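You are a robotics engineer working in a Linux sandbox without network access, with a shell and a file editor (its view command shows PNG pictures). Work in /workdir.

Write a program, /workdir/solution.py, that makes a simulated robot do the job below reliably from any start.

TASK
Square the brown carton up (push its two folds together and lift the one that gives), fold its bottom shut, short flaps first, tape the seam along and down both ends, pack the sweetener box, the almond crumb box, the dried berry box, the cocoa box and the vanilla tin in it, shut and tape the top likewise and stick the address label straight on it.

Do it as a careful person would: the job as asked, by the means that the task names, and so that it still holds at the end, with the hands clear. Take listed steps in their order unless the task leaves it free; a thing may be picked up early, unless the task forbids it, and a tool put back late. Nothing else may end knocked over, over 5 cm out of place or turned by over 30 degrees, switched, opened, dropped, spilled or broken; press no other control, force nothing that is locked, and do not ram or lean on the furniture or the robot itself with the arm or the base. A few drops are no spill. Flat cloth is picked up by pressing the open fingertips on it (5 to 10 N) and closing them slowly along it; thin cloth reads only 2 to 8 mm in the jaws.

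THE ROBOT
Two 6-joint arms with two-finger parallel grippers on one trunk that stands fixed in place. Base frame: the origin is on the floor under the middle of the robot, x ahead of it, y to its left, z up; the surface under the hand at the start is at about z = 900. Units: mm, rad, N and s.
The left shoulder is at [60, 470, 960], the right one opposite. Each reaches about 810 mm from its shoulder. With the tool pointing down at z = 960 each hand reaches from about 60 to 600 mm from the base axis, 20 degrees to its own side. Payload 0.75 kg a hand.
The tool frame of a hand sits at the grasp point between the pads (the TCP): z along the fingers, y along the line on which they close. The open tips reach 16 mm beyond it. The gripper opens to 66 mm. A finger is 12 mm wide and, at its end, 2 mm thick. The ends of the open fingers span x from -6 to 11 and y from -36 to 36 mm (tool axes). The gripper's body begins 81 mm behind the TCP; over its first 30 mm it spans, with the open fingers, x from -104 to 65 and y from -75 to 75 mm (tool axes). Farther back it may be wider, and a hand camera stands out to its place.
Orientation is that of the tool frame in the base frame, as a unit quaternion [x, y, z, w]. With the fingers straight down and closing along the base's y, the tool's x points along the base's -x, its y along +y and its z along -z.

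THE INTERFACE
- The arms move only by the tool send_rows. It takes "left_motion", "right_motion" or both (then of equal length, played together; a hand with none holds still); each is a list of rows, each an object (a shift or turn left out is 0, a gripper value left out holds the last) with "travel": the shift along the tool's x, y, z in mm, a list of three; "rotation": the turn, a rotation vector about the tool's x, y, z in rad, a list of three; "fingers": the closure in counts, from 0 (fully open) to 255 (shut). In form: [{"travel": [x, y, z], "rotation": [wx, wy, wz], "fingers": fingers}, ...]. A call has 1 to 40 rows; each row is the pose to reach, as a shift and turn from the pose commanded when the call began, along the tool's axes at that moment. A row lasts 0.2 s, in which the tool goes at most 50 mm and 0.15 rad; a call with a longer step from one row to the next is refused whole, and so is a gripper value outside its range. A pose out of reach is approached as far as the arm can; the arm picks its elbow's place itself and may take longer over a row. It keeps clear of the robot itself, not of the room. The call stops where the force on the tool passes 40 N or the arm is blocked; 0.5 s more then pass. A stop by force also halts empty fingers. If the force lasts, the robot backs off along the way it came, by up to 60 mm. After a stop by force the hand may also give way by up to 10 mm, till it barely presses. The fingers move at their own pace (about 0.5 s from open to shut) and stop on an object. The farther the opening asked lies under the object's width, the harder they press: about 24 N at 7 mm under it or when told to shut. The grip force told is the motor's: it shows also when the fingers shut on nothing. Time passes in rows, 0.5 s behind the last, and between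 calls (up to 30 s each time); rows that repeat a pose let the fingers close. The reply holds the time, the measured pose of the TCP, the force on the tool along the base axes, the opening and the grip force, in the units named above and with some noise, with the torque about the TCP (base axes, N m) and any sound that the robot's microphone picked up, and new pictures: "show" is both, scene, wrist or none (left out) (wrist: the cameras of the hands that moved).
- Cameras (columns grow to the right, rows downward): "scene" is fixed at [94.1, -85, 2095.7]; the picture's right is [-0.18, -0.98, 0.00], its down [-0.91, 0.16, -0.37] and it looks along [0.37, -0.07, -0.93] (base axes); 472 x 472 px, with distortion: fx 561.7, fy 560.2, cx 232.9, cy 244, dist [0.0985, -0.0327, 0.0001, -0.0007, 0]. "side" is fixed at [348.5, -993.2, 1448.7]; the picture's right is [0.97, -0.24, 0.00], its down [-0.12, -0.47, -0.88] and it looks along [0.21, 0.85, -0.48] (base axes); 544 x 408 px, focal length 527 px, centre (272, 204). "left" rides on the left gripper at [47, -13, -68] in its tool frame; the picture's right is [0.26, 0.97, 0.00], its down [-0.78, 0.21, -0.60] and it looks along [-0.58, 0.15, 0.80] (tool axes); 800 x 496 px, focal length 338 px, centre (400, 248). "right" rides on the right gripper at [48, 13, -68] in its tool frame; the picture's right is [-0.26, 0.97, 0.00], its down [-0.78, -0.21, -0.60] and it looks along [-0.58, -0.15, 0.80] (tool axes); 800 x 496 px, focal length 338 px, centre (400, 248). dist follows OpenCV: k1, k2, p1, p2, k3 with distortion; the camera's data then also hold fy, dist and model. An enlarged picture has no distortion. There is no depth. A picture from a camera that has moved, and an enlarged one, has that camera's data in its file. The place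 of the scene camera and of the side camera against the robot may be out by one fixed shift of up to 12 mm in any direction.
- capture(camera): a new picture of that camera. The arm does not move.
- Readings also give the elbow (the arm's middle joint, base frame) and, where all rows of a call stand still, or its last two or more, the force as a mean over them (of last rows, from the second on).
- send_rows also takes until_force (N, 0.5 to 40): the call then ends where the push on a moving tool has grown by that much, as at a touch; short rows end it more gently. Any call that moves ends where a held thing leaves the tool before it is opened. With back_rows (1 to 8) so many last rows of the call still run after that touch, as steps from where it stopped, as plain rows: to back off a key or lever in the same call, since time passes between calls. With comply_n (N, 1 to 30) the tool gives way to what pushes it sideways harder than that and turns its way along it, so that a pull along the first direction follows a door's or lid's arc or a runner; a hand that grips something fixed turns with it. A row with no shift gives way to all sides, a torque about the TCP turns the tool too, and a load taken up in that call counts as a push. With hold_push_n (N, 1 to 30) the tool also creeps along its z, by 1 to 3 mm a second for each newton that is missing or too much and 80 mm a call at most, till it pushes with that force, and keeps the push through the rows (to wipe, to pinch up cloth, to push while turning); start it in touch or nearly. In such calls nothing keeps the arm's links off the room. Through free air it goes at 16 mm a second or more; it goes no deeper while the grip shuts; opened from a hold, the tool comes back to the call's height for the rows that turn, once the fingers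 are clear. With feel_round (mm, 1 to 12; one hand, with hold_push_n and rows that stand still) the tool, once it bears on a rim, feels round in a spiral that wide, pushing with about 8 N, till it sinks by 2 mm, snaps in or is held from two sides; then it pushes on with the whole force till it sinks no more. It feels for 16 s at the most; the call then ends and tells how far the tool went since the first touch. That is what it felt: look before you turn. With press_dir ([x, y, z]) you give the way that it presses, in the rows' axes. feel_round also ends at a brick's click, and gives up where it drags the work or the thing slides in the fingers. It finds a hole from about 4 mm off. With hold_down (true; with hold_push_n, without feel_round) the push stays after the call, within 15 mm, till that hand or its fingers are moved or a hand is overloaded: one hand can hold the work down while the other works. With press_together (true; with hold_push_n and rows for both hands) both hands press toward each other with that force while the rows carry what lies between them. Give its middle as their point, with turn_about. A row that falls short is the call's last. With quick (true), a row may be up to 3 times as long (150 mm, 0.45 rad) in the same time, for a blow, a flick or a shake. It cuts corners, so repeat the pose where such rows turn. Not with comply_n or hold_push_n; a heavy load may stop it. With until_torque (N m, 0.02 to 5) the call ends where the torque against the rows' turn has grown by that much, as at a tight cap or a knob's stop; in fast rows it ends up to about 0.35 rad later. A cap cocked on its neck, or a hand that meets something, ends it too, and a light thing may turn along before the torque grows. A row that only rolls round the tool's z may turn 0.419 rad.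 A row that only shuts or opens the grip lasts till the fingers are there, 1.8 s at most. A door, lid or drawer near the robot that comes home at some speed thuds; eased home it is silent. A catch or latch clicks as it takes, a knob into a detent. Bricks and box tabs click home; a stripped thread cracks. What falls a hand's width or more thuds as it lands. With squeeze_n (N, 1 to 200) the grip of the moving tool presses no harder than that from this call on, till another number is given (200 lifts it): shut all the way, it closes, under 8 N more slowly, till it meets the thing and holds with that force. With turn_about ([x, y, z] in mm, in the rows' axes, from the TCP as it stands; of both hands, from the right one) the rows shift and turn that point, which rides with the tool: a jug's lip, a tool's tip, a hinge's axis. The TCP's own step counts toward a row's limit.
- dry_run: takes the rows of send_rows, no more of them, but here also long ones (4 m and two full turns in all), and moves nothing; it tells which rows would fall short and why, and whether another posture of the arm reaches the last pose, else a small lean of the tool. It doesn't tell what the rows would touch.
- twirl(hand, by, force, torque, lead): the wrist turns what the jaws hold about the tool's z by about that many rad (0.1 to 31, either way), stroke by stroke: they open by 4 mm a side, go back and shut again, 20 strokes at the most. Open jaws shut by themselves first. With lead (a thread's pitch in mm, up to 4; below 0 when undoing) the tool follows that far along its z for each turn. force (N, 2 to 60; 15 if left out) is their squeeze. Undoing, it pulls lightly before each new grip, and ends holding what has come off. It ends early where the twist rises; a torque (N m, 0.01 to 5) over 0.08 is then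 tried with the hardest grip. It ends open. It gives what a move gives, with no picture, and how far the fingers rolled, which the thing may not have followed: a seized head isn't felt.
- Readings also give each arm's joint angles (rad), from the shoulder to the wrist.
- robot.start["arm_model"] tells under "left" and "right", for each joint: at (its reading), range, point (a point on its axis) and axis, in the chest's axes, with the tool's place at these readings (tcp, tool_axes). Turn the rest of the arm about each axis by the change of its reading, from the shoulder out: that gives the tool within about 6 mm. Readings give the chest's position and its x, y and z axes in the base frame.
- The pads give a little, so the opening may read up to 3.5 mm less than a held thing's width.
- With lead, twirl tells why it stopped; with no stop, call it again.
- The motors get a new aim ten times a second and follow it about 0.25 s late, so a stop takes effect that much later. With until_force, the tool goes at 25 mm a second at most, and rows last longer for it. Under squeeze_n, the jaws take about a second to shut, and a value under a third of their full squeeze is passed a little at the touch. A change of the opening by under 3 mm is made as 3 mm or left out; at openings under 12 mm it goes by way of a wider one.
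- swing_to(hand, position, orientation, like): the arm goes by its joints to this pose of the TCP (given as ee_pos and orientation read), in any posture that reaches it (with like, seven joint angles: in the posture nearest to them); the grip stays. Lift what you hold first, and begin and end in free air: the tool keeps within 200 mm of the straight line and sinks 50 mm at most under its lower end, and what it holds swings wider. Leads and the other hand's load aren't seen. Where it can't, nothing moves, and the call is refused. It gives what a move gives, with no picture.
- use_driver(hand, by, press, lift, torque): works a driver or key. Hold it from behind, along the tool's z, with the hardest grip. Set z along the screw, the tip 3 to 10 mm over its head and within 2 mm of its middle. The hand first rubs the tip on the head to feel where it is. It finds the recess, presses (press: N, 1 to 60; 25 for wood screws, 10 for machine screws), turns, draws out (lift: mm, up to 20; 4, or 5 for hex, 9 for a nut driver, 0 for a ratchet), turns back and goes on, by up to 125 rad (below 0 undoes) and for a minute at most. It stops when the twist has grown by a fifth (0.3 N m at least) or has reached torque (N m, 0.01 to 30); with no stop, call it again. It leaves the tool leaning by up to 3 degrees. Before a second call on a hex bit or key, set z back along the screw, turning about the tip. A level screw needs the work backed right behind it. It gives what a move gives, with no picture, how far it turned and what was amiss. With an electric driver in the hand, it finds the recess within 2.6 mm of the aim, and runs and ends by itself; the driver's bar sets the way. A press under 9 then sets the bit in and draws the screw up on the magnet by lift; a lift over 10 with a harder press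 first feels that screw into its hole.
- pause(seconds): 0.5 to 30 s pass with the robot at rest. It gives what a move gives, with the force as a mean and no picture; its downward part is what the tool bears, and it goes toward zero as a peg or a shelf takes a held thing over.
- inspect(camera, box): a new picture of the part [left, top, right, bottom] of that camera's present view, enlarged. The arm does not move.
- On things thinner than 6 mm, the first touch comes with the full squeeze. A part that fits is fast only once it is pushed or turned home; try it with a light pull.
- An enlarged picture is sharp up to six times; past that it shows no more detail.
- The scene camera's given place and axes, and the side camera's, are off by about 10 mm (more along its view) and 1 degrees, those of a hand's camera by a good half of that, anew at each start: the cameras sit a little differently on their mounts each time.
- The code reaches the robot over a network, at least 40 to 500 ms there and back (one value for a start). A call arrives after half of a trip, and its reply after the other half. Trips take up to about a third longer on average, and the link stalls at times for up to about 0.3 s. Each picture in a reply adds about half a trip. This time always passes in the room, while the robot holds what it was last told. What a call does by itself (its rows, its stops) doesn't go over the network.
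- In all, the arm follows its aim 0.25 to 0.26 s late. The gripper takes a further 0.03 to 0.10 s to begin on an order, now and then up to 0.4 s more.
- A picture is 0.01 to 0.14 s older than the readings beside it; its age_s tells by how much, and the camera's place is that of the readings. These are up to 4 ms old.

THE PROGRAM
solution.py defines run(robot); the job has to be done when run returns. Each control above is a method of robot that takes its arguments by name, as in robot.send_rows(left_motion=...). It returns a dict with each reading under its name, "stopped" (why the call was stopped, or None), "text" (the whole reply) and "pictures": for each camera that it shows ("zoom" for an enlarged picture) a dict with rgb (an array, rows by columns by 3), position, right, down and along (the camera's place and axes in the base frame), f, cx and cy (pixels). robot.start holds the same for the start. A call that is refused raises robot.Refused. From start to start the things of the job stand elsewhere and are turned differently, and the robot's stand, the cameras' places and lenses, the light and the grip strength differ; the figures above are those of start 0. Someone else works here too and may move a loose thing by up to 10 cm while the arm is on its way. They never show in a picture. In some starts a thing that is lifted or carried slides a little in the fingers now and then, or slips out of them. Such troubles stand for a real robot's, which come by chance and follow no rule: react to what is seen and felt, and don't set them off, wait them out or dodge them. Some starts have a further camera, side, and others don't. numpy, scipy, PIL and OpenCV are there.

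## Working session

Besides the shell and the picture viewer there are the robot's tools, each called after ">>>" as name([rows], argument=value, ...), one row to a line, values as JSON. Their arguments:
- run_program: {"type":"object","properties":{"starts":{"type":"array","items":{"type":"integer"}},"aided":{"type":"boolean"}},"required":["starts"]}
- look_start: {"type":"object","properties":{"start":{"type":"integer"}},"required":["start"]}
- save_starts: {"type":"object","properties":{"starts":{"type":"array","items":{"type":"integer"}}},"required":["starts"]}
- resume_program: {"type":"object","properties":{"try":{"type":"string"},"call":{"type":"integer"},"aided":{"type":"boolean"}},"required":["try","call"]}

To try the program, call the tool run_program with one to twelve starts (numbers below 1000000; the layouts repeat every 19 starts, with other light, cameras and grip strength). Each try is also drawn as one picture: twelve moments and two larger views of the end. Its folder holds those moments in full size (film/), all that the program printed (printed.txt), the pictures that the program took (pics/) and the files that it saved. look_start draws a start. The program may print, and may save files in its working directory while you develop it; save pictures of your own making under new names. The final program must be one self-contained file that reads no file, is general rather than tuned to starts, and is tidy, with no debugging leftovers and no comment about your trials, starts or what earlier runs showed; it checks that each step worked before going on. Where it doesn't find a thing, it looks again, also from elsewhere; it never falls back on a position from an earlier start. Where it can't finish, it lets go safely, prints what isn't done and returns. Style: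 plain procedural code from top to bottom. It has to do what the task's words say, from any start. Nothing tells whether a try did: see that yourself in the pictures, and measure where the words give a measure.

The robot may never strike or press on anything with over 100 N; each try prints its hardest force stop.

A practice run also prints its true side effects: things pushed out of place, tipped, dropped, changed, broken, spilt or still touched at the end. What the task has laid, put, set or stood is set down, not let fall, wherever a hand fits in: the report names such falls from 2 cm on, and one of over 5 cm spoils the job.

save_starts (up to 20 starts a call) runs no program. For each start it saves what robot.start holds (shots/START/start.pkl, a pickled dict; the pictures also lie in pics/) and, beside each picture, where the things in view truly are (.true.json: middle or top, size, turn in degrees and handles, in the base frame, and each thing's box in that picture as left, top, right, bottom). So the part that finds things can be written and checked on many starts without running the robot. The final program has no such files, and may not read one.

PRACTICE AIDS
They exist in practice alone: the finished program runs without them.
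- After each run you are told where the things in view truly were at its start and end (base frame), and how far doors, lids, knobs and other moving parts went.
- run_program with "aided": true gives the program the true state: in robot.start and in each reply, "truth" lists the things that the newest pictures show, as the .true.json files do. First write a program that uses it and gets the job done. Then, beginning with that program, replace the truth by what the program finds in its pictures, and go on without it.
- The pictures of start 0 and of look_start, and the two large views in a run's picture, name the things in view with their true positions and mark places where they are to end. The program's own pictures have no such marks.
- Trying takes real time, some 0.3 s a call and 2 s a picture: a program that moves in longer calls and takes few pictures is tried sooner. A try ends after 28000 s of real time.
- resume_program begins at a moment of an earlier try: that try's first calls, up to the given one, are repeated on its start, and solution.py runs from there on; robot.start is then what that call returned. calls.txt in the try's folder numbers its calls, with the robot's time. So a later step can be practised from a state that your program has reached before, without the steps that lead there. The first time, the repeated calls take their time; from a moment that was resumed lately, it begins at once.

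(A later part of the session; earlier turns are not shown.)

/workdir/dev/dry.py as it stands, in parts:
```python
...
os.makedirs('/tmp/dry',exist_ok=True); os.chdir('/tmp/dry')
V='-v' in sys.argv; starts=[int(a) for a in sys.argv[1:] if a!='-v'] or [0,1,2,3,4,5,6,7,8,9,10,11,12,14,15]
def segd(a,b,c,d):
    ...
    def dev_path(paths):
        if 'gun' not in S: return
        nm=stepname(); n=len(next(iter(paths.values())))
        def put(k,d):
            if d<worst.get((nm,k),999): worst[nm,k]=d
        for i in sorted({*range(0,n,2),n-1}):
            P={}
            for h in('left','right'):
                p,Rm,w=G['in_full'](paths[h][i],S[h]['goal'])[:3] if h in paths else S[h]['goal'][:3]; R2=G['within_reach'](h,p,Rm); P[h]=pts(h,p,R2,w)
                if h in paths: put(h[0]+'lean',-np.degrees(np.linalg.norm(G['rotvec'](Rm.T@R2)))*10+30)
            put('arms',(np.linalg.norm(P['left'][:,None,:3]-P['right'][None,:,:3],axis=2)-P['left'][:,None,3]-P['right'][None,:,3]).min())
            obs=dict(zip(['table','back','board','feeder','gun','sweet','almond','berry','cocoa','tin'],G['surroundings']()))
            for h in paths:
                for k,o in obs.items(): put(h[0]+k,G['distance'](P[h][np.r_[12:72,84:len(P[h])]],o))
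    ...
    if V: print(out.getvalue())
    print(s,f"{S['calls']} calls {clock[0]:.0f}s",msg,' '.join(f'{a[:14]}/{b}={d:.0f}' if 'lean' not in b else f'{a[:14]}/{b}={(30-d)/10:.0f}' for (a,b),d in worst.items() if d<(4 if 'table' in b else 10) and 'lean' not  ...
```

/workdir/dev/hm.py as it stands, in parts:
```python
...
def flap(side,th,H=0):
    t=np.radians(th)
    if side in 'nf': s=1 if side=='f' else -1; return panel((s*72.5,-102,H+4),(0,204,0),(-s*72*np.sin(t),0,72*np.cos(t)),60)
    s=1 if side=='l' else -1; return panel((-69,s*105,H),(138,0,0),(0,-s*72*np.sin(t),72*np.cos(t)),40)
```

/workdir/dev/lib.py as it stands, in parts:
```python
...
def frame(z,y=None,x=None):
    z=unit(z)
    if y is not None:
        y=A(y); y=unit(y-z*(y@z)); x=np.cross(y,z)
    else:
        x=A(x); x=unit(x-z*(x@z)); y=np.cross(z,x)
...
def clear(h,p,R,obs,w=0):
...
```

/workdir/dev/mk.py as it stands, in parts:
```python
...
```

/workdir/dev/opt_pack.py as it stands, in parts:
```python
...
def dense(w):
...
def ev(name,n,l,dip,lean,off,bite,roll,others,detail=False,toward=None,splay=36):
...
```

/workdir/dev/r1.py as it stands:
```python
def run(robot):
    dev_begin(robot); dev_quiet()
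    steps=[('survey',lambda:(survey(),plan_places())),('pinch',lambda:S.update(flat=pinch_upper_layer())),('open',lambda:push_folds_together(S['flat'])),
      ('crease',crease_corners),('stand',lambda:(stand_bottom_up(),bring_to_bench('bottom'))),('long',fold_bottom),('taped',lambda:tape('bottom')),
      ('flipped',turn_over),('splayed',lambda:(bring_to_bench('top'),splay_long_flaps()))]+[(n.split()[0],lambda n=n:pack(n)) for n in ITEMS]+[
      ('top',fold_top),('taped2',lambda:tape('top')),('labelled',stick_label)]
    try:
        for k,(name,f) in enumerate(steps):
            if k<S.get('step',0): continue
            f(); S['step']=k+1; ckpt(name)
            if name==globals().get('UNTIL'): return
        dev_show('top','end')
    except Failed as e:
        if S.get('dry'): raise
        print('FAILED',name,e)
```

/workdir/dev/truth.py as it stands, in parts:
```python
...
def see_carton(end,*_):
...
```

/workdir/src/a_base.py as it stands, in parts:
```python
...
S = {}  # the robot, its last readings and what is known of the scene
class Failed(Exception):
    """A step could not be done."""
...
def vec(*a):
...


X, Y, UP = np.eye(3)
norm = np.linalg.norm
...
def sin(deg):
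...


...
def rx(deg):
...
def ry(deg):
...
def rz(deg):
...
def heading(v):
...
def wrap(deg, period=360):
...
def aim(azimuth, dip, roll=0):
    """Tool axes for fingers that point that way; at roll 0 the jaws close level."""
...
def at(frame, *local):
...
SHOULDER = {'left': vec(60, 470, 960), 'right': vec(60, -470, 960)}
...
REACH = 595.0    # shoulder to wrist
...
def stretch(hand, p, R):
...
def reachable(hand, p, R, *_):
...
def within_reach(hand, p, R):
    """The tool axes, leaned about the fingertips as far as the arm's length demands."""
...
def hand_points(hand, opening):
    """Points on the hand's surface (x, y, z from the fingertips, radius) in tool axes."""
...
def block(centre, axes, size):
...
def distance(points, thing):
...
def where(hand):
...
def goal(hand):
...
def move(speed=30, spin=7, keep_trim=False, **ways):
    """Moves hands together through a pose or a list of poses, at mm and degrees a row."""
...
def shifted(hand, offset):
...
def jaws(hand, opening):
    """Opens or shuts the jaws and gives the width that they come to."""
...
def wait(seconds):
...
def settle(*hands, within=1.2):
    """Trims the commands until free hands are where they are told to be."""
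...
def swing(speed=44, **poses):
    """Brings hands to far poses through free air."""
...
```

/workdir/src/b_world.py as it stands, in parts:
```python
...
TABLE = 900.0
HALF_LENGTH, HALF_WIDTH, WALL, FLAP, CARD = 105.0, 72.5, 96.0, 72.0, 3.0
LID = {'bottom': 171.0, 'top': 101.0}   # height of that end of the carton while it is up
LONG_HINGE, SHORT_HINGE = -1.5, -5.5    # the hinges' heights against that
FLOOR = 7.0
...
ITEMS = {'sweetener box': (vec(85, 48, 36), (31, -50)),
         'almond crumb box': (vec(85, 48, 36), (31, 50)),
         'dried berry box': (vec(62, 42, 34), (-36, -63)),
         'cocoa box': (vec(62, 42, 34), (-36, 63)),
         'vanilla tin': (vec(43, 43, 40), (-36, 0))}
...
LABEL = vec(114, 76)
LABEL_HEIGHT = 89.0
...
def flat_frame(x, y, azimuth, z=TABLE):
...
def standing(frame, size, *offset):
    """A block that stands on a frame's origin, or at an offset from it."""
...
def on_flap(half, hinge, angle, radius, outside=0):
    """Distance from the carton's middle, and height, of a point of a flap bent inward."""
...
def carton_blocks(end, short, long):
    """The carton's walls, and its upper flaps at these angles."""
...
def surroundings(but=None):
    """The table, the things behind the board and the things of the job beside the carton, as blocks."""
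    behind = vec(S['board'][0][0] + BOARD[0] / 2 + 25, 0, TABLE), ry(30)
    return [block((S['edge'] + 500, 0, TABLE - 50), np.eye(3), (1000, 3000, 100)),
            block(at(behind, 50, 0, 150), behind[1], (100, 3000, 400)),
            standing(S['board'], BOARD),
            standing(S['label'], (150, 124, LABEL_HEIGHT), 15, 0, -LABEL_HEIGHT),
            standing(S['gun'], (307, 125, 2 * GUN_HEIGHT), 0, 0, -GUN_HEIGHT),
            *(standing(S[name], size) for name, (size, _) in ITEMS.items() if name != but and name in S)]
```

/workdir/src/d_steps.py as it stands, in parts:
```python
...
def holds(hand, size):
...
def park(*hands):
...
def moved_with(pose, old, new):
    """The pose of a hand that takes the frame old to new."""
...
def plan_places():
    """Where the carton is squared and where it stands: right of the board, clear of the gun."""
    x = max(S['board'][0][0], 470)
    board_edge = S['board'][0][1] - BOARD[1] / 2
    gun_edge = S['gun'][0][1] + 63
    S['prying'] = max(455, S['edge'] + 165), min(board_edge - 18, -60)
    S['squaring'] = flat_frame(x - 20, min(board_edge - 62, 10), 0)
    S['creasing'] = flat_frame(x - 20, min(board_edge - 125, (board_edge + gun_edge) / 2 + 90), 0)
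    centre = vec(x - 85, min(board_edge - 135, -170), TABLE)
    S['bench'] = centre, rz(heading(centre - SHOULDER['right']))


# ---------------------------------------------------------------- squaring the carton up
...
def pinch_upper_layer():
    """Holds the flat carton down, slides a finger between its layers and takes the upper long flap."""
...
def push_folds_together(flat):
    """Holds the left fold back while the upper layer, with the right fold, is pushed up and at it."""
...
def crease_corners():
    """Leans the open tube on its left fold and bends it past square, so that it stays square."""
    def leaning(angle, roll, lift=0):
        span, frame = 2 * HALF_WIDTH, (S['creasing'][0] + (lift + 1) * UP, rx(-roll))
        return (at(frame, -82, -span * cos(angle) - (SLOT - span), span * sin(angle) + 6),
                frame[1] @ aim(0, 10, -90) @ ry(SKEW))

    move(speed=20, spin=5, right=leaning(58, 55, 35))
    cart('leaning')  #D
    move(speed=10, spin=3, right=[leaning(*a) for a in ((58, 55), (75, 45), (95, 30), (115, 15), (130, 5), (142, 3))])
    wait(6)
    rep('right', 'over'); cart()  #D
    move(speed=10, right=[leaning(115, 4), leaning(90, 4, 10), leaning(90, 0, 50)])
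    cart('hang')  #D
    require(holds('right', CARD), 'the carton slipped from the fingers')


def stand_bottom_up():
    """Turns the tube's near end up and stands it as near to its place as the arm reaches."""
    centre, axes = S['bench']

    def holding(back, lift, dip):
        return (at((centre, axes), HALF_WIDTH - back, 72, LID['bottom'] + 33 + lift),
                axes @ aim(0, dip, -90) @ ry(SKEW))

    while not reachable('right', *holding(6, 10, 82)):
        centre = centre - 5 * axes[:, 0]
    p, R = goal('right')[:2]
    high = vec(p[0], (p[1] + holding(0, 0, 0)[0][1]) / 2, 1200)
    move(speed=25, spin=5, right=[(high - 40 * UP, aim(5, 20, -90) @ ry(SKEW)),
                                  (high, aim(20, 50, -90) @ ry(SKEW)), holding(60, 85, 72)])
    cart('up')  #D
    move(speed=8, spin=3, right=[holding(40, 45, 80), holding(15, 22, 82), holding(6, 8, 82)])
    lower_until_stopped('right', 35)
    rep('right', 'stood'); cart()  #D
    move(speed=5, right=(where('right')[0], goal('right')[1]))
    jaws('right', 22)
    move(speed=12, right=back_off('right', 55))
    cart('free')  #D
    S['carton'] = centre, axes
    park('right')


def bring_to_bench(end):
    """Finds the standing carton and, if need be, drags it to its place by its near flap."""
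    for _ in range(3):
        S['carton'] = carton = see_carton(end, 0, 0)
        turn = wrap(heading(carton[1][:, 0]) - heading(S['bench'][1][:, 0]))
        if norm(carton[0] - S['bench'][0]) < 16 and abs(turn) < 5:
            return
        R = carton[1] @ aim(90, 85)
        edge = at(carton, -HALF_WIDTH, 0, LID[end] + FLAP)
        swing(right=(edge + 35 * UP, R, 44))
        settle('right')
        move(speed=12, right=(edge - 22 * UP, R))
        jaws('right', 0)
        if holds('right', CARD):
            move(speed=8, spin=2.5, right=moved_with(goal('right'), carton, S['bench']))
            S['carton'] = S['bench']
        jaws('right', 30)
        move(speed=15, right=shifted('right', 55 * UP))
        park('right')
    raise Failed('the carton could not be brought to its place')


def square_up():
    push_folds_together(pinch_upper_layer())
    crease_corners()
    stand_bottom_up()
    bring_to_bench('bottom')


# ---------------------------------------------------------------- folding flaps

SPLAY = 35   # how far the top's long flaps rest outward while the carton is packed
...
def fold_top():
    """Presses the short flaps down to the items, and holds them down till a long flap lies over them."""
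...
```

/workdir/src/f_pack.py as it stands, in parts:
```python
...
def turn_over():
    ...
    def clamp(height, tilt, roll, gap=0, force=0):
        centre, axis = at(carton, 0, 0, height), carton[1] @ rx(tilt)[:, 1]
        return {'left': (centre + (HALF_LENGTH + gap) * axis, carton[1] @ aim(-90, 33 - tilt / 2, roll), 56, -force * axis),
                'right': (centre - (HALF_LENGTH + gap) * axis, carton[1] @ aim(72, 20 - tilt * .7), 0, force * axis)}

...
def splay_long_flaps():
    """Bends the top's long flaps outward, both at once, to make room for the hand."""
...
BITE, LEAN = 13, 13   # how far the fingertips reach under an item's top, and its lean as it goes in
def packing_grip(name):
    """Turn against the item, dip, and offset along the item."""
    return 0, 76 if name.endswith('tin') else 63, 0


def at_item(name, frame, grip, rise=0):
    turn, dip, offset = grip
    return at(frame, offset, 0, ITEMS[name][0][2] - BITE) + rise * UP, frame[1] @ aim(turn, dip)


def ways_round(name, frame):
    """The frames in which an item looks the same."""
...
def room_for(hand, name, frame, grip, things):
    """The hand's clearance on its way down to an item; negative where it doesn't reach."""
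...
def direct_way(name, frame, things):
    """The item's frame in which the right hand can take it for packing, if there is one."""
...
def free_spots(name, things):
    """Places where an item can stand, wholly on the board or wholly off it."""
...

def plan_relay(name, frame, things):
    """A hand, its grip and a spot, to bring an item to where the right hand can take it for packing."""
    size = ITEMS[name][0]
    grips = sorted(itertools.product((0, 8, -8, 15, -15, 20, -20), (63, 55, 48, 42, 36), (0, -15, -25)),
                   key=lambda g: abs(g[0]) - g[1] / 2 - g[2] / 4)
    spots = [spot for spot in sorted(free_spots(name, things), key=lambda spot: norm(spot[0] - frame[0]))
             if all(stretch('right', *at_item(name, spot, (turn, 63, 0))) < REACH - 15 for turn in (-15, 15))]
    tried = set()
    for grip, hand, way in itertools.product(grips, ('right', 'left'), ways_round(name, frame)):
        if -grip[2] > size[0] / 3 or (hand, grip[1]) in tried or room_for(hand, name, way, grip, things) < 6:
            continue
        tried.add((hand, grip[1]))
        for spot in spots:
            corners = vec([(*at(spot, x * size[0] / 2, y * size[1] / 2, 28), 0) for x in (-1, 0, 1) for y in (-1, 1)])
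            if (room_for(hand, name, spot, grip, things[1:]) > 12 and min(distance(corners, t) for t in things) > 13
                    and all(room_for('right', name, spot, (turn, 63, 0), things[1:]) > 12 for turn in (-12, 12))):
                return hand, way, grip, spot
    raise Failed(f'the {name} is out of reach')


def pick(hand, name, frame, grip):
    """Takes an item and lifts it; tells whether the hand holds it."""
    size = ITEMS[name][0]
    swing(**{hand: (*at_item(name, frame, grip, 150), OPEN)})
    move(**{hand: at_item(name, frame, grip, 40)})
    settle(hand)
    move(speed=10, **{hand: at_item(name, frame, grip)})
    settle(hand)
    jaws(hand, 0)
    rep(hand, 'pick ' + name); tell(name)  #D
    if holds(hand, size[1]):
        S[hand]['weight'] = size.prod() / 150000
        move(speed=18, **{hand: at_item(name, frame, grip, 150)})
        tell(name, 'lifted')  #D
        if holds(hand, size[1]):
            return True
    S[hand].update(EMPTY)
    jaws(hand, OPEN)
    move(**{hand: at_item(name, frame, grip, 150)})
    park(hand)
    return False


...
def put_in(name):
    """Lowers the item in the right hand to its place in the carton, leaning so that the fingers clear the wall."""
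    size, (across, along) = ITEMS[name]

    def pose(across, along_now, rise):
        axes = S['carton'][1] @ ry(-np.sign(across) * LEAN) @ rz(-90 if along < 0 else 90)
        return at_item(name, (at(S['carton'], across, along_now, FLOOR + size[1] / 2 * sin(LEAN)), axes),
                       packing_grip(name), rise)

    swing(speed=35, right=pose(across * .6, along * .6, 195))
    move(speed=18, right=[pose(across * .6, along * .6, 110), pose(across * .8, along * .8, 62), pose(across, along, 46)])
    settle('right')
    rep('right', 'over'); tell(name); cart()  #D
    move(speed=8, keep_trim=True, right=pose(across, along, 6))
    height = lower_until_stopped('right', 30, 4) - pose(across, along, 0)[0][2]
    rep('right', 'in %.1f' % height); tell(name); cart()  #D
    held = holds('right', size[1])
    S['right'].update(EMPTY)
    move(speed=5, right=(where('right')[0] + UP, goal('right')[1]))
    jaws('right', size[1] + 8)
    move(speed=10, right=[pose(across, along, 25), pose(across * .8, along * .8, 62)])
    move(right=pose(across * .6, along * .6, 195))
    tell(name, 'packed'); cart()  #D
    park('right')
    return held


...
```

```bash
cd /workdir; python3 - <<'E'
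s=open('src/f_pack.py').read()
s=s.replace("carton[1] @ aim(72, 20 - tilt * .7)","carton[1] @ aim(72, 33 - tilt * 1.25)")
s=s.replace("""    def pose(across, along_now, rise):
        axes = S['carton'][1] @ ry(-np.sign(across) * LEAN) @ rz(-90 if along < 0 else 90)
        return at_item(name, (at(S['carton'], across, along_now, FLOOR + size[1] / 2 * sin(LEAN)), axes),
                       packing_grip(name), rise)
""","""    def pose(share, rise):
        axes = S['carton'][1] @ ry(-np.sign(across) * LEAN * share) @ rz(-90 if along < 0 else 90)
        foot = at(S['carton'], across * share, along * (1 + share) / 2, FLOOR + size[1] / 2 * sin(LEAN))
        return at_item(name, (foot, axes), packing_grip(name), rise)
""")
s=s.replace("pose(across * .6, along * .6, 195)","pose(0, 190)").replace("pose(across * .6, along * .6, 110)","pose(0.2, 110)").replace("pose(across * .8, along * .8, 62)","pose(0.7, 62)").replace("pose(across, along, ","pose(1, ")
open('src/f_pack.py','w').write(s)
s=open('dev/dry.py').read()
s=s.replace("obs=dict(zip(['table','back','board','feeder','gun','sweet','almond','berry','cocoa','tin'],G['surroundings']()))","""fr=[f for f,_ in traceback.walk_stack(None) if f.f_code.co_name in('pick','relay','put_in')]; but=fr[0].f_locals['name'] if fr else None
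            obs=dict(zip(['table','back','board','feeder','gun']+[n[:5] for n in G['ITEMS'] if n in S and n!=but],G['surroundings'](but)))
            if nm in('take_gun','put_gun_back','lay_tape','roll'): del obs['gun']
            if nm=='peel_label': del obs['feeder']""")
s=s.replace("if d<(4 if 'table' in b else 10)","if (ALL or a not in OLD) and d<(4 if 'table' in b else 10)").replace("or 'lean' in b and d<-40","or (ALL or a not in OLD) and 'lean' in b and d<-40")
s=s.replace("V='-v' in sys.argv;","ALL=os.environ.get('ALL'); OLD=('pinch_upper_layer','push_folds_together','touch_down')\nV='-v' in sys.argv;")
open('dev/dry.py','w').write(s)
E
cat > dev/tp.py <<'E'
import sys,time
for f in('src/a_base.py','src/b_world.py','src/d_steps.py','src/f_pack.py'): exec(open(f).read())
np.set_printoptions(precision=0,suppress=True)
for sx,sy in((610,70),(560,20),(530,5),(560,120),(560,220)):
  for shift in(0,-60,-110):
    S.clear(); S['edge']=330 if sx>590 else 280
    for n,(a,b) in zip(ITEMS,((0,0),(0,-80),(-175,55),(-175,145),(-160,-40))): S[n]=flat_frame(sx+a,sy+b,0,914)
    S['board']=flat_frame(sx-90,sy+45,0); S['label']=flat_frame(sx-39,sy+130,0,989); S['gun']=flat_frame(sx-92,sy-646,0,929)
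    plan_places(); c=S['bench'][0]+Y*shift; S['carton']=(c,rz(heading(c-SHOULDER['right'])))
    print(sx,sy,'carton',c)
    ok=True
    for n in ITEMS:
        things=surroundings(n)+carton_blocks('top',0,-SPLAY); t=time.time()
        if direct_way(n,S[n],things): print('   ',n,'direct')
        else:
            try:
                h,w,g,sp=plan_relay(n,S[n],things); print('   ',n,h,g,sp[0],round(heading(sp[1][:,0])),'%.1fs'%(time.time()-t))
            except Failed: print('   ',n,'FAIL'); ok=False
        del S[n]
    if ok: break
E
python3 dev/tp.py
```

```text
610 70 carton [ 435. -180.  900.]
    sweetener box FAIL
    almond crumb box FAIL
    dried berry box right (20, 36, 0) [ 550. -300.  900.] 90 2.7s
    cocoa box FAIL
    vanilla tin right (0, 48, 0) [ 570. -280.  900.] 90 2.2s
610 70 carton [ 435. -240.  900.]
    sweetener box FAIL
    almond crumb box right (8, 36, -15) [ 590. -340.  900.] 90 2.1s
    dried berry box right (20, 36, 0) [ 570. -360.  900.] 75 3.8s
    cocoa box FAIL
    vanilla tin right (0, 63, 0) [450.  20. 914.] 30 0.4s
610 70 carton [ 435. -290.  900.]
    sweetener box FAIL
    almond crumb box right (8, 36, -15) [ 430. -100.  900.] -15 0.8s
    dried berry box left (0, 63, 0) [ 390. -100.  900.] -60 0.4s
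    cocoa box left (0, 63, 0) [ 390. -100.  900.] -60 0.4s
    vanilla tin right (0, 63, 0) [450.  20. 914.] 30 0.4s
560 20 carton [ 385. -230.  900.]
    sweetener box right (0, 36, -25) [ 560. -300.  900.] 90 1.6s
    almond crumb box right (0, 55, 0) [ 560. -300.  900.] 90 1.0s
    dried berry box left (0, 63, 0) [380.  80. 914.] 45 0.2s
    cocoa box left (0, 63, 0) [360. 100. 914.] 60 0.2s
    vanilla tin right (0, 63, 0) [380. -20. 914.] -15 0.3s
530 5 carton [ 385. -245.  900.]
    sweetener box right (0, 48, -25) [ 560. -320.  900.] 90 1.4s
    almond crumb box direct
    dried berry box left (0, 63, 0) [360.  60. 914.] 30 0.2s
    cocoa box left (0, 63, 0) [360. 100. 914.] 60 0.2s
    vanilla tin direct
560 120 carton [ 385. -170.  900.]
    sweetener box FAIL
    almond crumb box FAIL
    dried berry box FAIL
    cocoa box FAIL
    vanilla tin right (0, 63, 0) [360. 100. 914.] 60 0.5s
560 120 carton [ 385. -230.  900.]
    sweetener box FAIL
    almond crumb box right (15, 36, 0) [ 560. -300.  900.] 90 4.0s
    dried berry box FAIL
    cocoa box FAIL
    vanilla tin right (0, 63, 0) [400.  80. 914.] 60 0.4s
560 120 carton [ 385. -280.  900.]
    sweetener box left (0, 63, 0) [400. -60. 900.] -30 0.4s
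    almond crumb box left (0, 48, 0) [420. -60. 900.] -15 0.5s
    dried berry box left (0, 63, 0) [380. -60. 900.] -30 0.4s
    cocoa box left (0, 63, 0) [380. -60. 900.] -30 0.4s
    vanilla tin right (0, 63, 0) [400.  80. 914.] 60 0.4s
560 220 carton [ 385. -170.  900.]
    sweetener box left (0, 63, 0) [340.  40. 900.] 15 0.4s
    almond crumb box left (0, 63, 0) [340.  40. 900.] 15 0.5s
    dried berry box left (0, 63, 0) [340.  40. 900.] 15 0.4s
    cocoa box left (0, 63, 0) [340.  40. 900.] 15 0.4s
    vanilla tin left (0, 63, 0) [340.  60. 900.] 30 0.4s
```

```bash
cd /workdir; cat > dev/tp2.py <<'E'
import sys,time
for f in('src/a_base.py','src/b_world.py','src/d_steps.py','src/f_pack.py'): exec(open(f).read())
np.set_printoptions(precision=0,suppress=True,linewidth=200)
for sx,sy in((610,70),(560,20),(560,120)):
    S.clear(); S['edge']=330 if sx>590 else 280
    for n,(a,b) in zip(ITEMS,((0,0),(0,-80),(-175,55),(-175,145),(-160,-40))): S[n]=flat_frame(sx+a,sy+b,0,914)
    S['board']=flat_frame(sx-90,sy+45,0); S['label']=flat_frame(sx-39,sy+130,0,989); S['gun']=flat_frame(sx-92,sy-646,0,929)
    for n in list(ITEMS)[:2]:
        things=surroundings(n)
        for h in('left','right'):
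          print(sx,sy,n,h)
          for dip in(63,55,48,42,36):
            r=[vec([room_for(h,n,S[n],(t,dip,off),things) for t in(-20,-15,-8,0,8,15,20)]).clip(-9,99) for off in (0,-15,-25)]
            if max(map(max,r))>0: print('   ',dip,*r)
        del S[n]
E
python3 dev/tp2.py
```

```text
610 70 sweetener box left
    55 [-9. -9. -9. -9. -9. -9. -9.] [-9. -6. -9. -9. -9. -9. -9.] [-9. -6.  0. -9. -9. -9. -9.]
    48 [-9. -7. -0. -9. -9. -9. -9.] [-9. -7. -0.  3. -9. -9. -9.] [-9. -7. -0.  3. -9. -9. -9.]
    42 [-9. -8. -5. -5. -9. -9. -9.] [-9. -8. -5.  1.  5. -9. -9.] [-9. -8. -1. -6. -4. -9. -9.]
    36 [-9. -9. -9. -7.  3. -9. -9.] [-9. -9. -6.  1.  4. -9. -9.] [-9. -8. -1. -8. -6. -2. -9.]
610 70 sweetener box right
610 70 almond crumb box left
    36 [17. -9. -9. -9. -9. -9. -9.] [ 2.  1. -9. -9. -9. -9. -9.] [-8. -8.  3. -9. -9. -9. -9.]
610 70 almond crumb box right
    48 [-9. -9. -9. -9. -9. -9. -9.] [-9. -9. -9. -9. -9. -9. -9.] [-9. -9. -9. -9. -9. -9. 19.]
    42 [-9. -9. -9. -9. -9. -9. 19.] [-9. -9. -9. -9. -9. 19. 19.] [-9. -9. -9. -9.  4. 16. 19.]
    36 [-9. -9. -9. -9. -9. 17. 17.] [-9. -9. -9. -9.  8. 17. 17.] [-9. -9. -9. -9.  3. 16. 17.]
560 20 sweetener box left
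    55 [-9. -9. -9. -9. -9. -9. -9.] [-9. -6. -9. -9. -9. -9. -9.] [-9. -6.  0. -9. -9. -9. -9.]
    48 [-9. -7. -0. -9. -9. -9. -9.] [-9. -7. -0.  3. -9. -9. -9.] [-9. -7. -0.  3. -9. -9. -9.]
    42 [-9. -8. -5. -5. -9. -9. -9.] [-9. -8. -5.  1. -9. -9. -9.] [-9. -8. -1. -6. -4. -9. -9.]
    36 [-9. -9. -9. -7. -9. -9. -9.] [-9. -9. -6.  1.  4. -9. -9.] [-9. -8. -1. -8. -6. -9. -9.]
560 20 sweetener box right
    48 [-9. -9. -9. -9. -9. -9. -9.] [-9. -9. -9. -9. -9. -9.  2.] [-9. -9. -9. -9. -9.  3.  2.]
    42 [-9. -9. -9. -9. -9. -0. -2.] [-9. -9. -9. -9.  5. -0. -2.] [-9. -9. -9. -9.  4. -5. -6.]
    36 [-9. -9. -9. -9.  3. -2. -3.] [-9. -9. -9. -9.  6. -1. -3.] [-9. -9. -9.  7.  3. -8. -8.]
560 20 almond crumb box left
    36 [-9. -9. -9. -9. -9. -9. -9.] [ 2. -9. -9. -9. -9. -9. -9.] [-8. -8. -9. -9. -9. -9. -9.]
560 20 almond crumb box right
    63 [-9. -9. -9. -9. -9. -9. -9.] [-9. -9. -9. -9. 20. 20. 20.] [-9. -9. -9. -9. 20. 20. 20.]
    55 [-9. -9. -9. 20. 20. 20. 20.] [-9. -9. 20. 20. 20. 20. 20.] [-9. -9. 17. 15. 19. 20. 20.]
    48 [-9. -9. 19. 19. 19. 19. 19.] [-9. 16. 12. 10. 15. 19. 19.] [-9.  7.  4.  3.  9. 19. 19.]
    42 [-9. 19. 19. 18. 19. 19. 19.] [-9. 10.  6.  3.  9. 19. 19.] [ 4.  0. -4. -6.  4. 16. 19.]
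    36 [-9. 17. 17. 16. 17. 17. 17.] [12.  8.  4.  1.  8. 17. 17.] [ 2. -2. -6. -8.  3. 16. 17.]
560 120 sweetener box left
    63 [-5. -4.  1.  9. 10.  8. -9.] [-5. -4.  1.  9. 10.  8.  7.] [-5. -4.  1.  9. 10.  8.  7.]
    55 [-9. -6.  0.  9.  7.  6.  6.] [-9. -6.  0.  9.  7.  6.  6.] [-9. -6.  0.  9.  9.  7.  6.]
    48 [-9. -7. -0.  3.  4.  2.  2.] [-9. -7. -0.  3.  5.  2.  2.] [-9. -7. -0.  3.  4.  7.  2.]
    42 [-9. -8. -5. -5.  3. -0. -2.] [-9. -8. -5.  1.  5. -0. -2.] [-9. -8. -1. -6. -4.  0.  3.]
    36 [-9. -9. -9. -7.  3. -2. -3.] [-9. -9. -6.  1.  4. -1. -3.] [-9. -8. -1. -8. -6. -2.  2.]
560 120 sweetener box right
560 120 almond crumb box left
    63 [-9. -9. -9. -9. -9. -9. -9.] [-9. -9. -9. -9. -9. -9. -9.] [20. -9. -9. -9. -9. -9. -9.]
    55 [20. 20. 20. -9. -9. -9. -9.] [20. 20. 20. -9. -9. -9. -9.] [15. 16. 20. 20. -9. -9. -9.]
    48 [19. 19. 19. 19. -9. -9. -9.] [10. 10. 15. 19. 19. -9. -9.] [ 3.  3. 10. 19. 19. -9. -9.]
    42 [19. 18. 19. 19. 19. -9. -9.] [ 4.  3. 10. 19. 19. -9. -9.] [-6. -5.  4. 19. 19. 19. -9.]
    36 [17. 16. 17. 17. 17. -9. -9.] [ 2.  1.  8. 17. 17. 17. -9.] [-8. -8.  3. 17. 17. 17. -9.]
560 120 almond crumb box right
    42 [-9. -9. -9. -9. -9. -9. -9.] [-9. -9. -9. -9. -9. -9. 19.] [-9. -9. -9. -9. -9. 16. 19.]
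    36 [-9. -9. -9. -9. -9. 17. 17.] [-9. -9. -9. -9. -9. 17. 17.] [-9. -9. -9. -9.  3. 16. 17.]
```

```bash
cd /workdir; for r in 058_start0 058_start1 058_start15; do echo == $r; grep -A22 -E "^[0-9]+ over" runs/$r/log.txt | cut -c1-130 | grep -E "C\[|carton|over"; done; head -12 runs/061_start0/log.txt | cut -c1-130
```

```text
== 058_start0
51 over r [ 425. -113. 1004.] lag [ 7.4 -3.6 11.6] rot 2.0 F [ 0 -4  2] w 2.6
    51  C[ 492 -293  915] y-100 t7 Bb=-7 Bw=49 Fb=3 Lw=131
    52 hang C[ 499 -309  962] y-101 t3 Bb=-6 Bw=95 Lw=85
    53 up C[ 341 -272 1051] y-57 t62 Bb=-10 Bw=98 Lw=82 Rw=82
    55  C[ 348 -267 1038] y-54 t89 Bb=7 Bw=92 Lw=88
    58 free C[ 368 -280 1021] y-49 t90 Bw=94 Lw=86 Rw=86
    carton [ 427.  -235.5] psi 41.0 shear -4.0
    carton [ 438.5 -187. ] psi 38.4 shear -7.5
    77  C[ 374 -244 1021] y-45 t90 Bw=95 Rb=2 Rw=85
    81 pressed C[ 352 -220 1024] y-42 t90 Bb=-3 Bw=98 Rb=21 Rw=82
    82 free C[ 347 -216 1021] y-41 t90 Bb=-3 Bw=98 Lw=82 Rb=21 Rw=82
    89  C[ 340 -209 1026] y-42 t89 Bb=-7 Bw=101 Ft=2 Rb=42 Rw=79
    91 free C[ 335 -204 1021] y-41 t90 Bb=-4 Bw=102 Rb=21 Rw=78
    carton [ 394.5 -159. ] psi 48.2 shear -11.1
    99  C[ 361 -206 1027] y-32 t91 Bb=-4 Bw=101 Lw=79 Rb=21
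    103 pressed C[ 381 -236 1024] y-38 t90 Bb=-4 Bt=2 Bw=98 Lb=21 Lw=82 Rb=21
    104 free C[ 389 -244 1021] y-38 t90 Bb=-4 Bw=98 Lb=20 Lw=82 Rb=21 Rw=82
== 058_start1
35 over r [ 375. -160. 1009.] lag [ 6.6  1.9 16.7] rot 2.7 F [-2 -3  6] w 3.2
    35  C[ 468 -345  914] y-95 t7 Bb=-6 Bw=45 Lw=135
    36 hang C[ 467 -346  941] y-94 t2 Bb=-9 Bw=91 Lw=89
    37 up C[ 310 -265 1030] y-55 t62 Bb=-10 Bw=91 Lw=89
    39  C[ 321 -261 1021] y-55 t85 Bb=6 Bt=4 Bw=90 Lw=90
    42 free C[ 327 -261 1021] y-53 t85 Bw=92 Lw=88
    carton [ 387.5 -218.5] psi 37.0 shear -1.9
    50  C[ 325 -261 1021] y-52 t84 Bw=92 Lw=88
    54 pressed C[ 331 -263 1029] y-50 t90 Bw=91 Ft=3 Lw=89 Rb=115
    55 free C[ 315 -259 1021] y-49 t85 Bw=93 Lw=87 Rb=58
    61  C[ 323 -263 1028] y-53 t90 Bw=92 Lw=88 Rb=149
    63 free C[ 327 -269 1028] y-54 t90 Bw=92 Lw=88 Rb=90
    carton [ 388.5 -227. ] psi 35.7 shear -1.4
    71  C[ 326 -267 1028] y-54 t90 Bw=92 Lb=-2 Lw=88 Rb=90
    75 pressed C[ 352 -298 1024] y-55 t90 Bt=2 Bw=93 Lb=20 Lw=87 Rb=90
    76 free C[ 356 -308 1021] y-55 t90 Bw=93 Lb=20 Lw=87 Rb=90
== 058_start15
52 over r [ 368. -169.  996.] lag [0.1 2.7 3.8] rot 0.9 F [ 0 -4  2] w 2.4
    52  C[ 470 -338  917] y-87 t8 Bb=-8 Bw=45 Lw=135
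    53 hang C[ 462 -357  961] y-88 t5 Bb=-8 Bw=93 Lw=87
    54 up C[ 329 -284 1035] y-52 t62 Bb=-11 Bw=93 Lw=87
    56  C[ 335 -280 1027] y-51 t90 Bb=9 Bw=92 Lw=88
    59 free C[ 336 -283 1021] y-50 t90 Bw=92 Lw=88 Rw=88
    carton [ 395. -238.] psi 39.3 shear -2.0
    67  C[ 338 -295 1021] y-47 t90 Bw=90 Rb=2 Rw=90
    71 pressed C[ 312 -270 1025] y-40 t90 Bt=2 Bw=95 Rb=22 Rw=85
    72 free C[ 304 -265 1021] y-40 t90 Bw=96 Lw=84 Rb=22 Rw=84
    77  C[ 297 -259 1021] y-40 t90 Bb=-4 Bw=99 Rb=37 Rw=81
    79 free C[ 286 -255 1021] y-37 t90 Bb=-2 Bw=101 Rb=22 Rw=79
    carton [ 341.5 -206. ] psi 47.5 shear -6.0
    84  C[ 307 -261 1023] y-31 t90 Bb=-2 Bw=98 Lb=-3 Lw=82 Rb=22
    88 pressed C[ 330 -273 1022] y-31 t90 Bb=-2 Bt=4 Bw=89 Fb=-2 Lb=130 Lw=91 Rb=22
    89 free C[ 332 -270 1021] y-28 t90 Bb=-2 Bw=92 Fb=-2 Lb=67 Lw=88 Rb=22 Rw=88
    carton [ 438.5 -187. ] psi 38.4 shear -7.5
    70  C[ 375 -225 1021] y-52 t90
    73 ready C[ 375 -225 1021] y-52 t90 Bw=98 Lw=82 Rw=82
    74 20 C[ 373 -225 1021] y-52 t90 Bw=98 Lb=8 Lw=82 Rb=10 Rw=82
    75 50 C[ 353 -242 1021] y-38 t90 Bb=-9 Bw=114 Fb=-2 Lb=9 Lw=66 Rb=26 Rw=66
    76 80 C[ 350 -239 1021] y-38 t90 Bb=-16 Bw=117 Fb=-3 Lb=12 Lw=63 Rb=35 Rw=63
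77 in l [ 411. -131. 1113.] lag [-6.4  0.7 52.9] rot 5.5 F [ 3 -6 14] w 0.0
    78 130 C[ 351 -237 1021] y-38 t90 Bb=-31 Bw=117 Fb=-2 Lb=7 Lw=63 Rb=52 Rw=63
80 squeezed r [ 526. -272. 1067.] lag [ 12.1 -22.8  38.1] rot 6.1 F [ 4 -4 19] w 19.6
    80  C[ 350 -232 1021] y-38 t90 Bb=-30 Bw=119 Lb=7 Lw=61 Rb=28 Rw=61
    82 free C[ 335 -212 1021] y-42 t90 Bb=-29 Bw=127 Fb=-3 Lb=8 Lw=53 Rb=26 Rw=53
    carton [282.  -43.5] psi 29.6 shear -34.8
```

```bash
cd /workdir; python3 - <<'E'
s=open('src/b_world.py').read()
s=s.replace("""            standing(S['label'], (150, 124, LABEL_HEIGHT), 15, 0, -LABEL_HEIGHT),
""","""            standing(S['label'], (120, 118, LABEL_HEIGHT), 26, 0, -LABEL_HEIGHT),
            block(S['label'][0], S['label'][1], (*LABEL, 4)),
""")
open('src/b_world.py','w').write(s)
s=open('dev/dry.py').read()
s=s.replace("'feeder','gun']","'feeder','label','gun']").replace("if nm=='peel_label': del obs['feeder']","if 'label' in nm: del obs['label']")
open('dev/dry.py','w').write(s)

s=open('src/d_steps.py').read()
s=s.replace("""    S['bench'] = centre, rz(heading(centre - SHOULDER['right']))
""","""    S['bench'] = centre, rz(heading(centre - SHOULDER['right']))
    S['packing'] = vec(centre[0], min(board_edge - 255, centre[1]), TABLE), S['bench'][1]
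""")
s=s.replace("(130, 5), (142, 3))])\n    wait(6)","(130, 5), (149, 3))])\n    wait(8)")
s=s.replace("""    def holding(back, lift, dip):
        return (at((centre, axes), HALF_WIDTH - back, 72, LID['bottom'] + 33 + lift),""","""    def holding(back, lift, dip, along=60):
        return (at((centre, axes), HALF_WIDTH - back, along, LID['bottom'] + 33 + lift),""")
s=s.replace("while not reachable('right', *holding(6, 10, 82)):","while not reachable('right', *holding(6, 10, 82, 72)):")
s=s.replace("""    move(speed=5, right=(where('right')[0], goal('right')[1]))
    jaws('right', 22)""","""    move(speed=5, right=[(where('right')[0] + shift * axes[:, 1], goal('right')[1]) for shift in (0, 12)])
    jaws('right', 22)""")
i=s.index("def bring_to_bench("); j=s.index("# ---------------------------------------------------------------- folding flaps")
s=s[:i]+'''def bring_to(place, end, long=0, within=16):
    """Finds the standing carton and, if need be, drags it to a place by an upright flap.

    The open tube is dragged by its near flap and ends its way to the right, which shears it back to square.
    """
    for _ in range(3):
        S['carton'] = carton = see_carton(end, 0, long)
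        turn = wrap(heading(carton[1][:, 0]) - heading(place[1][:, 0]))
        if norm(carton[0] - place[0]) < within and abs(turn) < within / 3:
            return
        if end == 'bottom':
            edge, R = at(carton, -HALF_WIDTH, 0, LID[end] + FLAP), carton[1] @ aim(90, 85)
        else:
            edge, R = at(carton, 0, -HALF_LENGTH, LID[end] + FLAP - 4), carton[1] @ aim(0, 85)
        swing(right=(edge + 35 * UP, R, 44))
        settle('right')
        move(speed=12, right=(edge - 22 * UP, R))
        jaws('right', 0)
        if holds('right', CARD):
            beyond = (at(place, 0, 16, 0), place[1]) if end == 'bottom' else place
            move(speed=9, spin=2.5, right=[moved_with(goal('right'), carton, to) for to in (beyond, place)])
            S['carton'] = place
        jaws('right', 30)
        move(speed=15, right=shifted('right', 55 * UP))
        park('right')
    raise Failed('the carton could not be brought to its place')


def square_up():
    push_folds_together(pinch_upper_layer())
    crease_corners()
    stand_bottom_up()
    bring_to(S['bench'], 'bottom', within=22)


'''+s[j:]
open('src/d_steps.py','w').write(s)

s=open('src/f_pack.py').read()
s=s.replace('''    """Turn against the item, dip, and offset along the item."""
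    return 0, 76 if name.endswith('tin') else 63, 0
''','''    """A grip is the hand's turn against the item, its dip, its offset along the item and its lean sideways."""
    return 0, 76 if name.endswith('tin') else 63, 0, 0
''')
s=s.replace("""    turn, dip, offset = grip
    return at(frame, offset, 0, ITEMS[name][0][2] - BITE) + rise * UP, frame[1] @ aim(turn, dip)""","""    turn, dip, offset, lean = grip
    return at(frame, offset, 0, ITEMS[name][0][2] - BITE) + rise * UP, frame[1] @ rx(lean) @ aim(turn, dip)""")
i=s.index("def plan_relay("); j=s.index("def pick(")
s=s[:i]+'''def plan_relay(name, frame, things):
    """A hand, its grip and a spot, to bring an item to where the right hand can take it for packing."""
    size, picks = ITEMS[name][0], []
    grips = itertools.product((0, 8, -8, 16, -16), (63, 55, 48, 42), (0, -size[0] / 4), (0, 9, -9))
    for grip, hand, way in itertools.product(grips, SHOULDER, ways_round(name, frame)[::3 if size[0] == size[1] else 1]):
        room = room_for(hand, name, way, grip, things)
        if room > 3:
            picks.append((abs(grip[0]) / 2 - grip[1] / 6 - grip[2] / 7 + abs(grip[3]) / 3 - min(room, 14), hand, way, grip))
    spots = [spot for spot in sorted(free_spots(name, things), key=lambda spot: norm(spot[0] - frame[0]))
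             if all(stretch('right', *at_item(name, spot, (turn, 63, 0, 0))) < REACH - 15 for turn in (-15, 15))]
    picks.sort(key=lambda pick: pick[0])
    for _, hand, way, grip in picks[:3] + picks[3::8]:
        for spot in spots:
            corners = vec([(*at(spot, x * size[0] / 2, y * size[1] / 2, 28), 0) for x in (-1, 0, 1) for y in (-1, 1)])
            if (room_for(hand, name, spot, grip, things[1:]) > 12 and min(distance(corners, t) for t in things) > 13
                    and all(room_for('right', name, spot, (turn, 63, 0, 0), things[1:]) > 12 for turn in (-12, 12))):
                return hand, way, grip, spot
    raise Failed(f'the {name} is out of reach')


'''+s[j:]
open('src/f_pack.py','w').write(s)
s=open('dev/r1.py').read()
s=s.replace("bring_to_bench('bottom')","bring_to(S['bench'],'bottom',within=22)").replace("(bring_to_bench('top'),splay_long_flaps())","(bring_to(S['bench'],'top',within=25),splay_long_flaps(),bring_to(S['packing'],'top',-SPLAY))").replace("('top',fold_top)","('top',lambda:(bring_to(S['bench'],'top',-SPLAY),fold_top()))")
open('dev/r1.py','w').write(s)
E
python3 dev/mk.py r1.py; (python3 dev/dry.py -v 0 1 > /tmp/d1.txt & python3 dev/dry.py -v 6 8 10 > /tmp/d2.txt; wait); grep -hE "relay|rolls|calls|REACH|     [a-z_]+: " /tmp/d1.txt /tmp/d2.txt
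```

```text
   rolls 180 0.0
   relay sweetener box left (0, 42, 0, 0) [ 430. -100.  900.] -15
   relay almond crumb box right (8, 42, 0, 9) [ 430. -100.  900.] -15
   relay dried berry box left (0, 63, 0, 0) [ 390. -100.  900.] -60
   relay cocoa box left (0, 63, 0, 0) [ 390. -100.  900.] -60
   relay vanilla tin left (0, 63, 0, 0) [410.  20. 914.] 15
   relay vanilla tin left (0, 63, 0, 0) [410.  20. 914.] 15
   relay vanilla tin left (0, 63, 0, 0) [410.  20. 914.] 15
   relay vanilla tin left (0, 63, 0, 0) [410.  20. 914.] 15
   relay vanilla tin left (0, 63, 0, 0) [410.  20. 914.] 15
0 316 calls 861s FAIL Failed('the vanilla tin could not be packed')
     pack: raise Failed(f'the {name} could not be packed') squeeze_short_/rlean=10 take_gun/rtable=4 lay_tape/rlean=13 roll/arms=5 splay_long_fla/llean=11 pick/llean=7 pick/lalmon=8 relay/llean=11 pick/rlean=10
   rolls 180 0.0
   relay sweetener box left (0, 42, 0, 0) [ 400. -160.  900.] -60
   relay almond crumb box right (0, 55, 0, 0) [540. -40. 914.] 45
   relay dried berry box left (0, 63, 0, 0) [380.  80. 914.] 45
   relay cocoa box left (0, 63, 0, 0) [360. 100. 914.] 60
1 372 calls 1061s ok take_gun/rtable=4 roll/arms=5 lay_tape/llean=8 splay_long_fla/llean=16 pick/llean=8 pick/lalmon=8 pick/rlean=10 peel_label/lfeeder=7
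   rolls 180 0.0
   relay sweetener box left (0, 63, 0, 0) [340.  40. 900.] 15
   relay almond crumb box left (0, 63, 0, 0) [340.  40. 900.] 15
   relay dried berry box left (0, 63, 0, 0) [340.  40. 900.] 15
   relay cocoa box left (0, 63, 0, 0) [340.  40. 900.] 15
   relay vanilla tin left (0, 63, 0, 0) [340.  60. 900.] 30
6 384 calls 1074s ok take_gun/rtable=4 roll/arms=5 turn_over/rgun=-6 pick/rlean=12 peel_label/lfeeder=7
   rolls 180 0.0
   relay sweetener box left (0, 42, 0, 0) [ 400. -180.  900.] -60
   relay dried berry box left (0, 63, 0, 0) [360.  60. 914.] 30
   relay cocoa box left (0, 63, 0, 0) [360. 100. 914.] 60
8 372 calls 1062s ok take_gun/rtable=4 hold_seam/llean=7 roll/arms=5 hold_far_flap/llean=7 lay_tape/llean=8 splay_long_fla/llean=20 pick/lalmon=8 relay/llean=10 pick/rlean=10 peel_label/lfeeder=7
   rolls 180 0.0
   relay sweetener box left (0, 63, 0, 0) [360. -60. 900.] -45
   relay almond crumb box left (0, 48, 0, 0) [360. -60. 900.] -45
   relay dried berry box left (0, 63, 0, 0) [360. -60. 900.] -45
   relay cocoa box left (0, 63, 0, 0) [360. -60. 900.] -45
   relay vanilla tin left (0, 63, 0, 0) [380.  80. 914.] 45
   relay vanilla tin left (0, 63, 0, 0) [380.  80. 914.] 45
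   relay vanilla tin left (0, 63, 0, 0) [380.  80. 914.] 45
   relay vanilla tin left (0, 63, 0, 0) [380.  80. 914.] 45
   relay vanilla tin left (0, 63, 0, 0) [380.  80. 914.] 45
10 309 calls 830s FAIL Failed('the vanilla tin could not be packed')
     pack: raise Failed(f'the {name} could not be packed') take_gun/rtable=4 roll/arms=5 pick/llean=9
```

```bash
cd /workdir; python3 - <<'E'
s=open('src/f_pack.py').read()
s=s.replace("""    size, picks = ITEMS[name][0], []
""","""    size, picks = ITEMS[name][0], []
    later = [(turn, *packing_grip(name)[1:]) for turn in (-12, 12)]
""")
s=s.replace("if all(stretch('right', *at_item(name, spot, (turn, 63, 0, 0))) < REACH - 15 for turn in (-15, 15))]","if all(stretch('right', *at_item(name, spot, grip, 45)) < REACH - 8 for grip in later)]")
s=s.replace("all(room_for('right', name, spot, (turn, 63, 0, 0), things[1:]) > 12 for turn in (-12, 12))","all(room_for('right', name, spot, other, things[1:]) > 12 for other in later)")
open('src/f_pack.py','w').write(s)
E
cat > dev/tp3.py <<'E'
exec(open('dev/opt_pack.py').read().split("def ev(")[0])
for c in((385,-245),(435,-180)):
  c=vec(*c,900); S['carton']=carton=(c,rz(heading(c-SHOULDER['right'])))
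  obs=carton_blocks('top',0,0)[4:6]
  for l,az,roll in((35,-90,0),(35,-100,0),(35,-100,90),(20,-100,0),(50,-100,0)):
    o=[]
    for a,g in((0,24),(0,9),(15,9),(30,9),(58,9)):
        out,up=on_flap(HALF_WIDTH,LID['top']+LONG_HINGE,-a,58,-g); p=at(carton,out,l,up); R=within_reach('left',p,carton[1]@aim(az,44,roll))
        P=dense(0); P[:,:3]=p+P[:,:3]@R.T; Q=hand_points('left',0); Q[:,:3]=p+Q[:,:3]@R.T
        o.append('dip %.0f az %.0f cl %.0f'%(np.degrees(np.arcsin(-R[2,2])),heading(R[:,2]@carton[1]),min(distance(np.vstack([P,Q]),b) for b in obs)))
    print(c[:2],l,az,roll,' | '.join(o))
E
python3 dev/tp3.py
```

```text
[ 385. -245.] 35 -90 0 dip 30 az -92 cl -1 | dip 31 az -92 cl -0 | dip 31 az -92 cl 0 | dip 32 az -91 cl -1 | dip 35 az -90 cl 18
[ 385. -245.] 35 -100 0 dip 31 az -99 cl 0 | dip 31 az -99 cl 1 | dip 31 az -98 cl 1 | dip 32 az -98 cl 7 | dip 34 az -98 cl 26
[ 385. -245.] 35 -100 90 dip 31 az -99 cl 1 | dip 31 az -99 cl 1 | dip 31 az -98 cl 2 | dip 32 az -98 cl 4 | dip 34 az -98 cl 26
[ 385. -245.] 20 -100 0 dip 26 az -99 cl 2 | dip 26 az -98 cl 4 | dip 27 az -98 cl 5 | dip 27 az -97 cl 6 | dip 29 az -97 cl 11
[ 385. -245.] 50 -100 0 dip 35 az -99 cl -1 | dip 36 az -99 cl -0 | dip 36 az -99 cl 0 | dip 37 az -99 cl 10 | dip 39 az -99 cl 29
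[ 435. -180.] 35 -90 0 dip 40 az -90 cl 10 | dip 40 az -90 cl 11 | dip 41 az -90 cl 11 | dip 41 az -90 cl 8 | dip 43 az -90 cl 18
[ 435. -180.] 35 -100 0 dip 40 az -99 cl 9 | dip 40 az -99 cl 9 | dip 40 az -99 cl 9 | dip 41 az -99 cl 10 | dip 42 az -99 cl 27
[ 435. -180.] 35 -100 90 dip 40 az -99 cl 11 | dip 40 az -99 cl 11 | dip 40 az -99 cl 12 | dip 41 az -99 cl 10 | dip 42 az -99 cl 27
[ 435. -180.] 20 -100 0 dip 36 az -99 cl 2 | dip 36 az -98 cl 5 | dip 36 az -98 cl 7 | dip 36 az -98 cl 11 | dip 38 az -98 cl 13
[ 435. -180.] 50 -100 0 dip 44 az -100 cl 7 | dip 44 az -100 cl 7 | dip 44 az -100 cl 8 | dip 44 az -100 cl 12 | dip 44 az -100 cl 32
```

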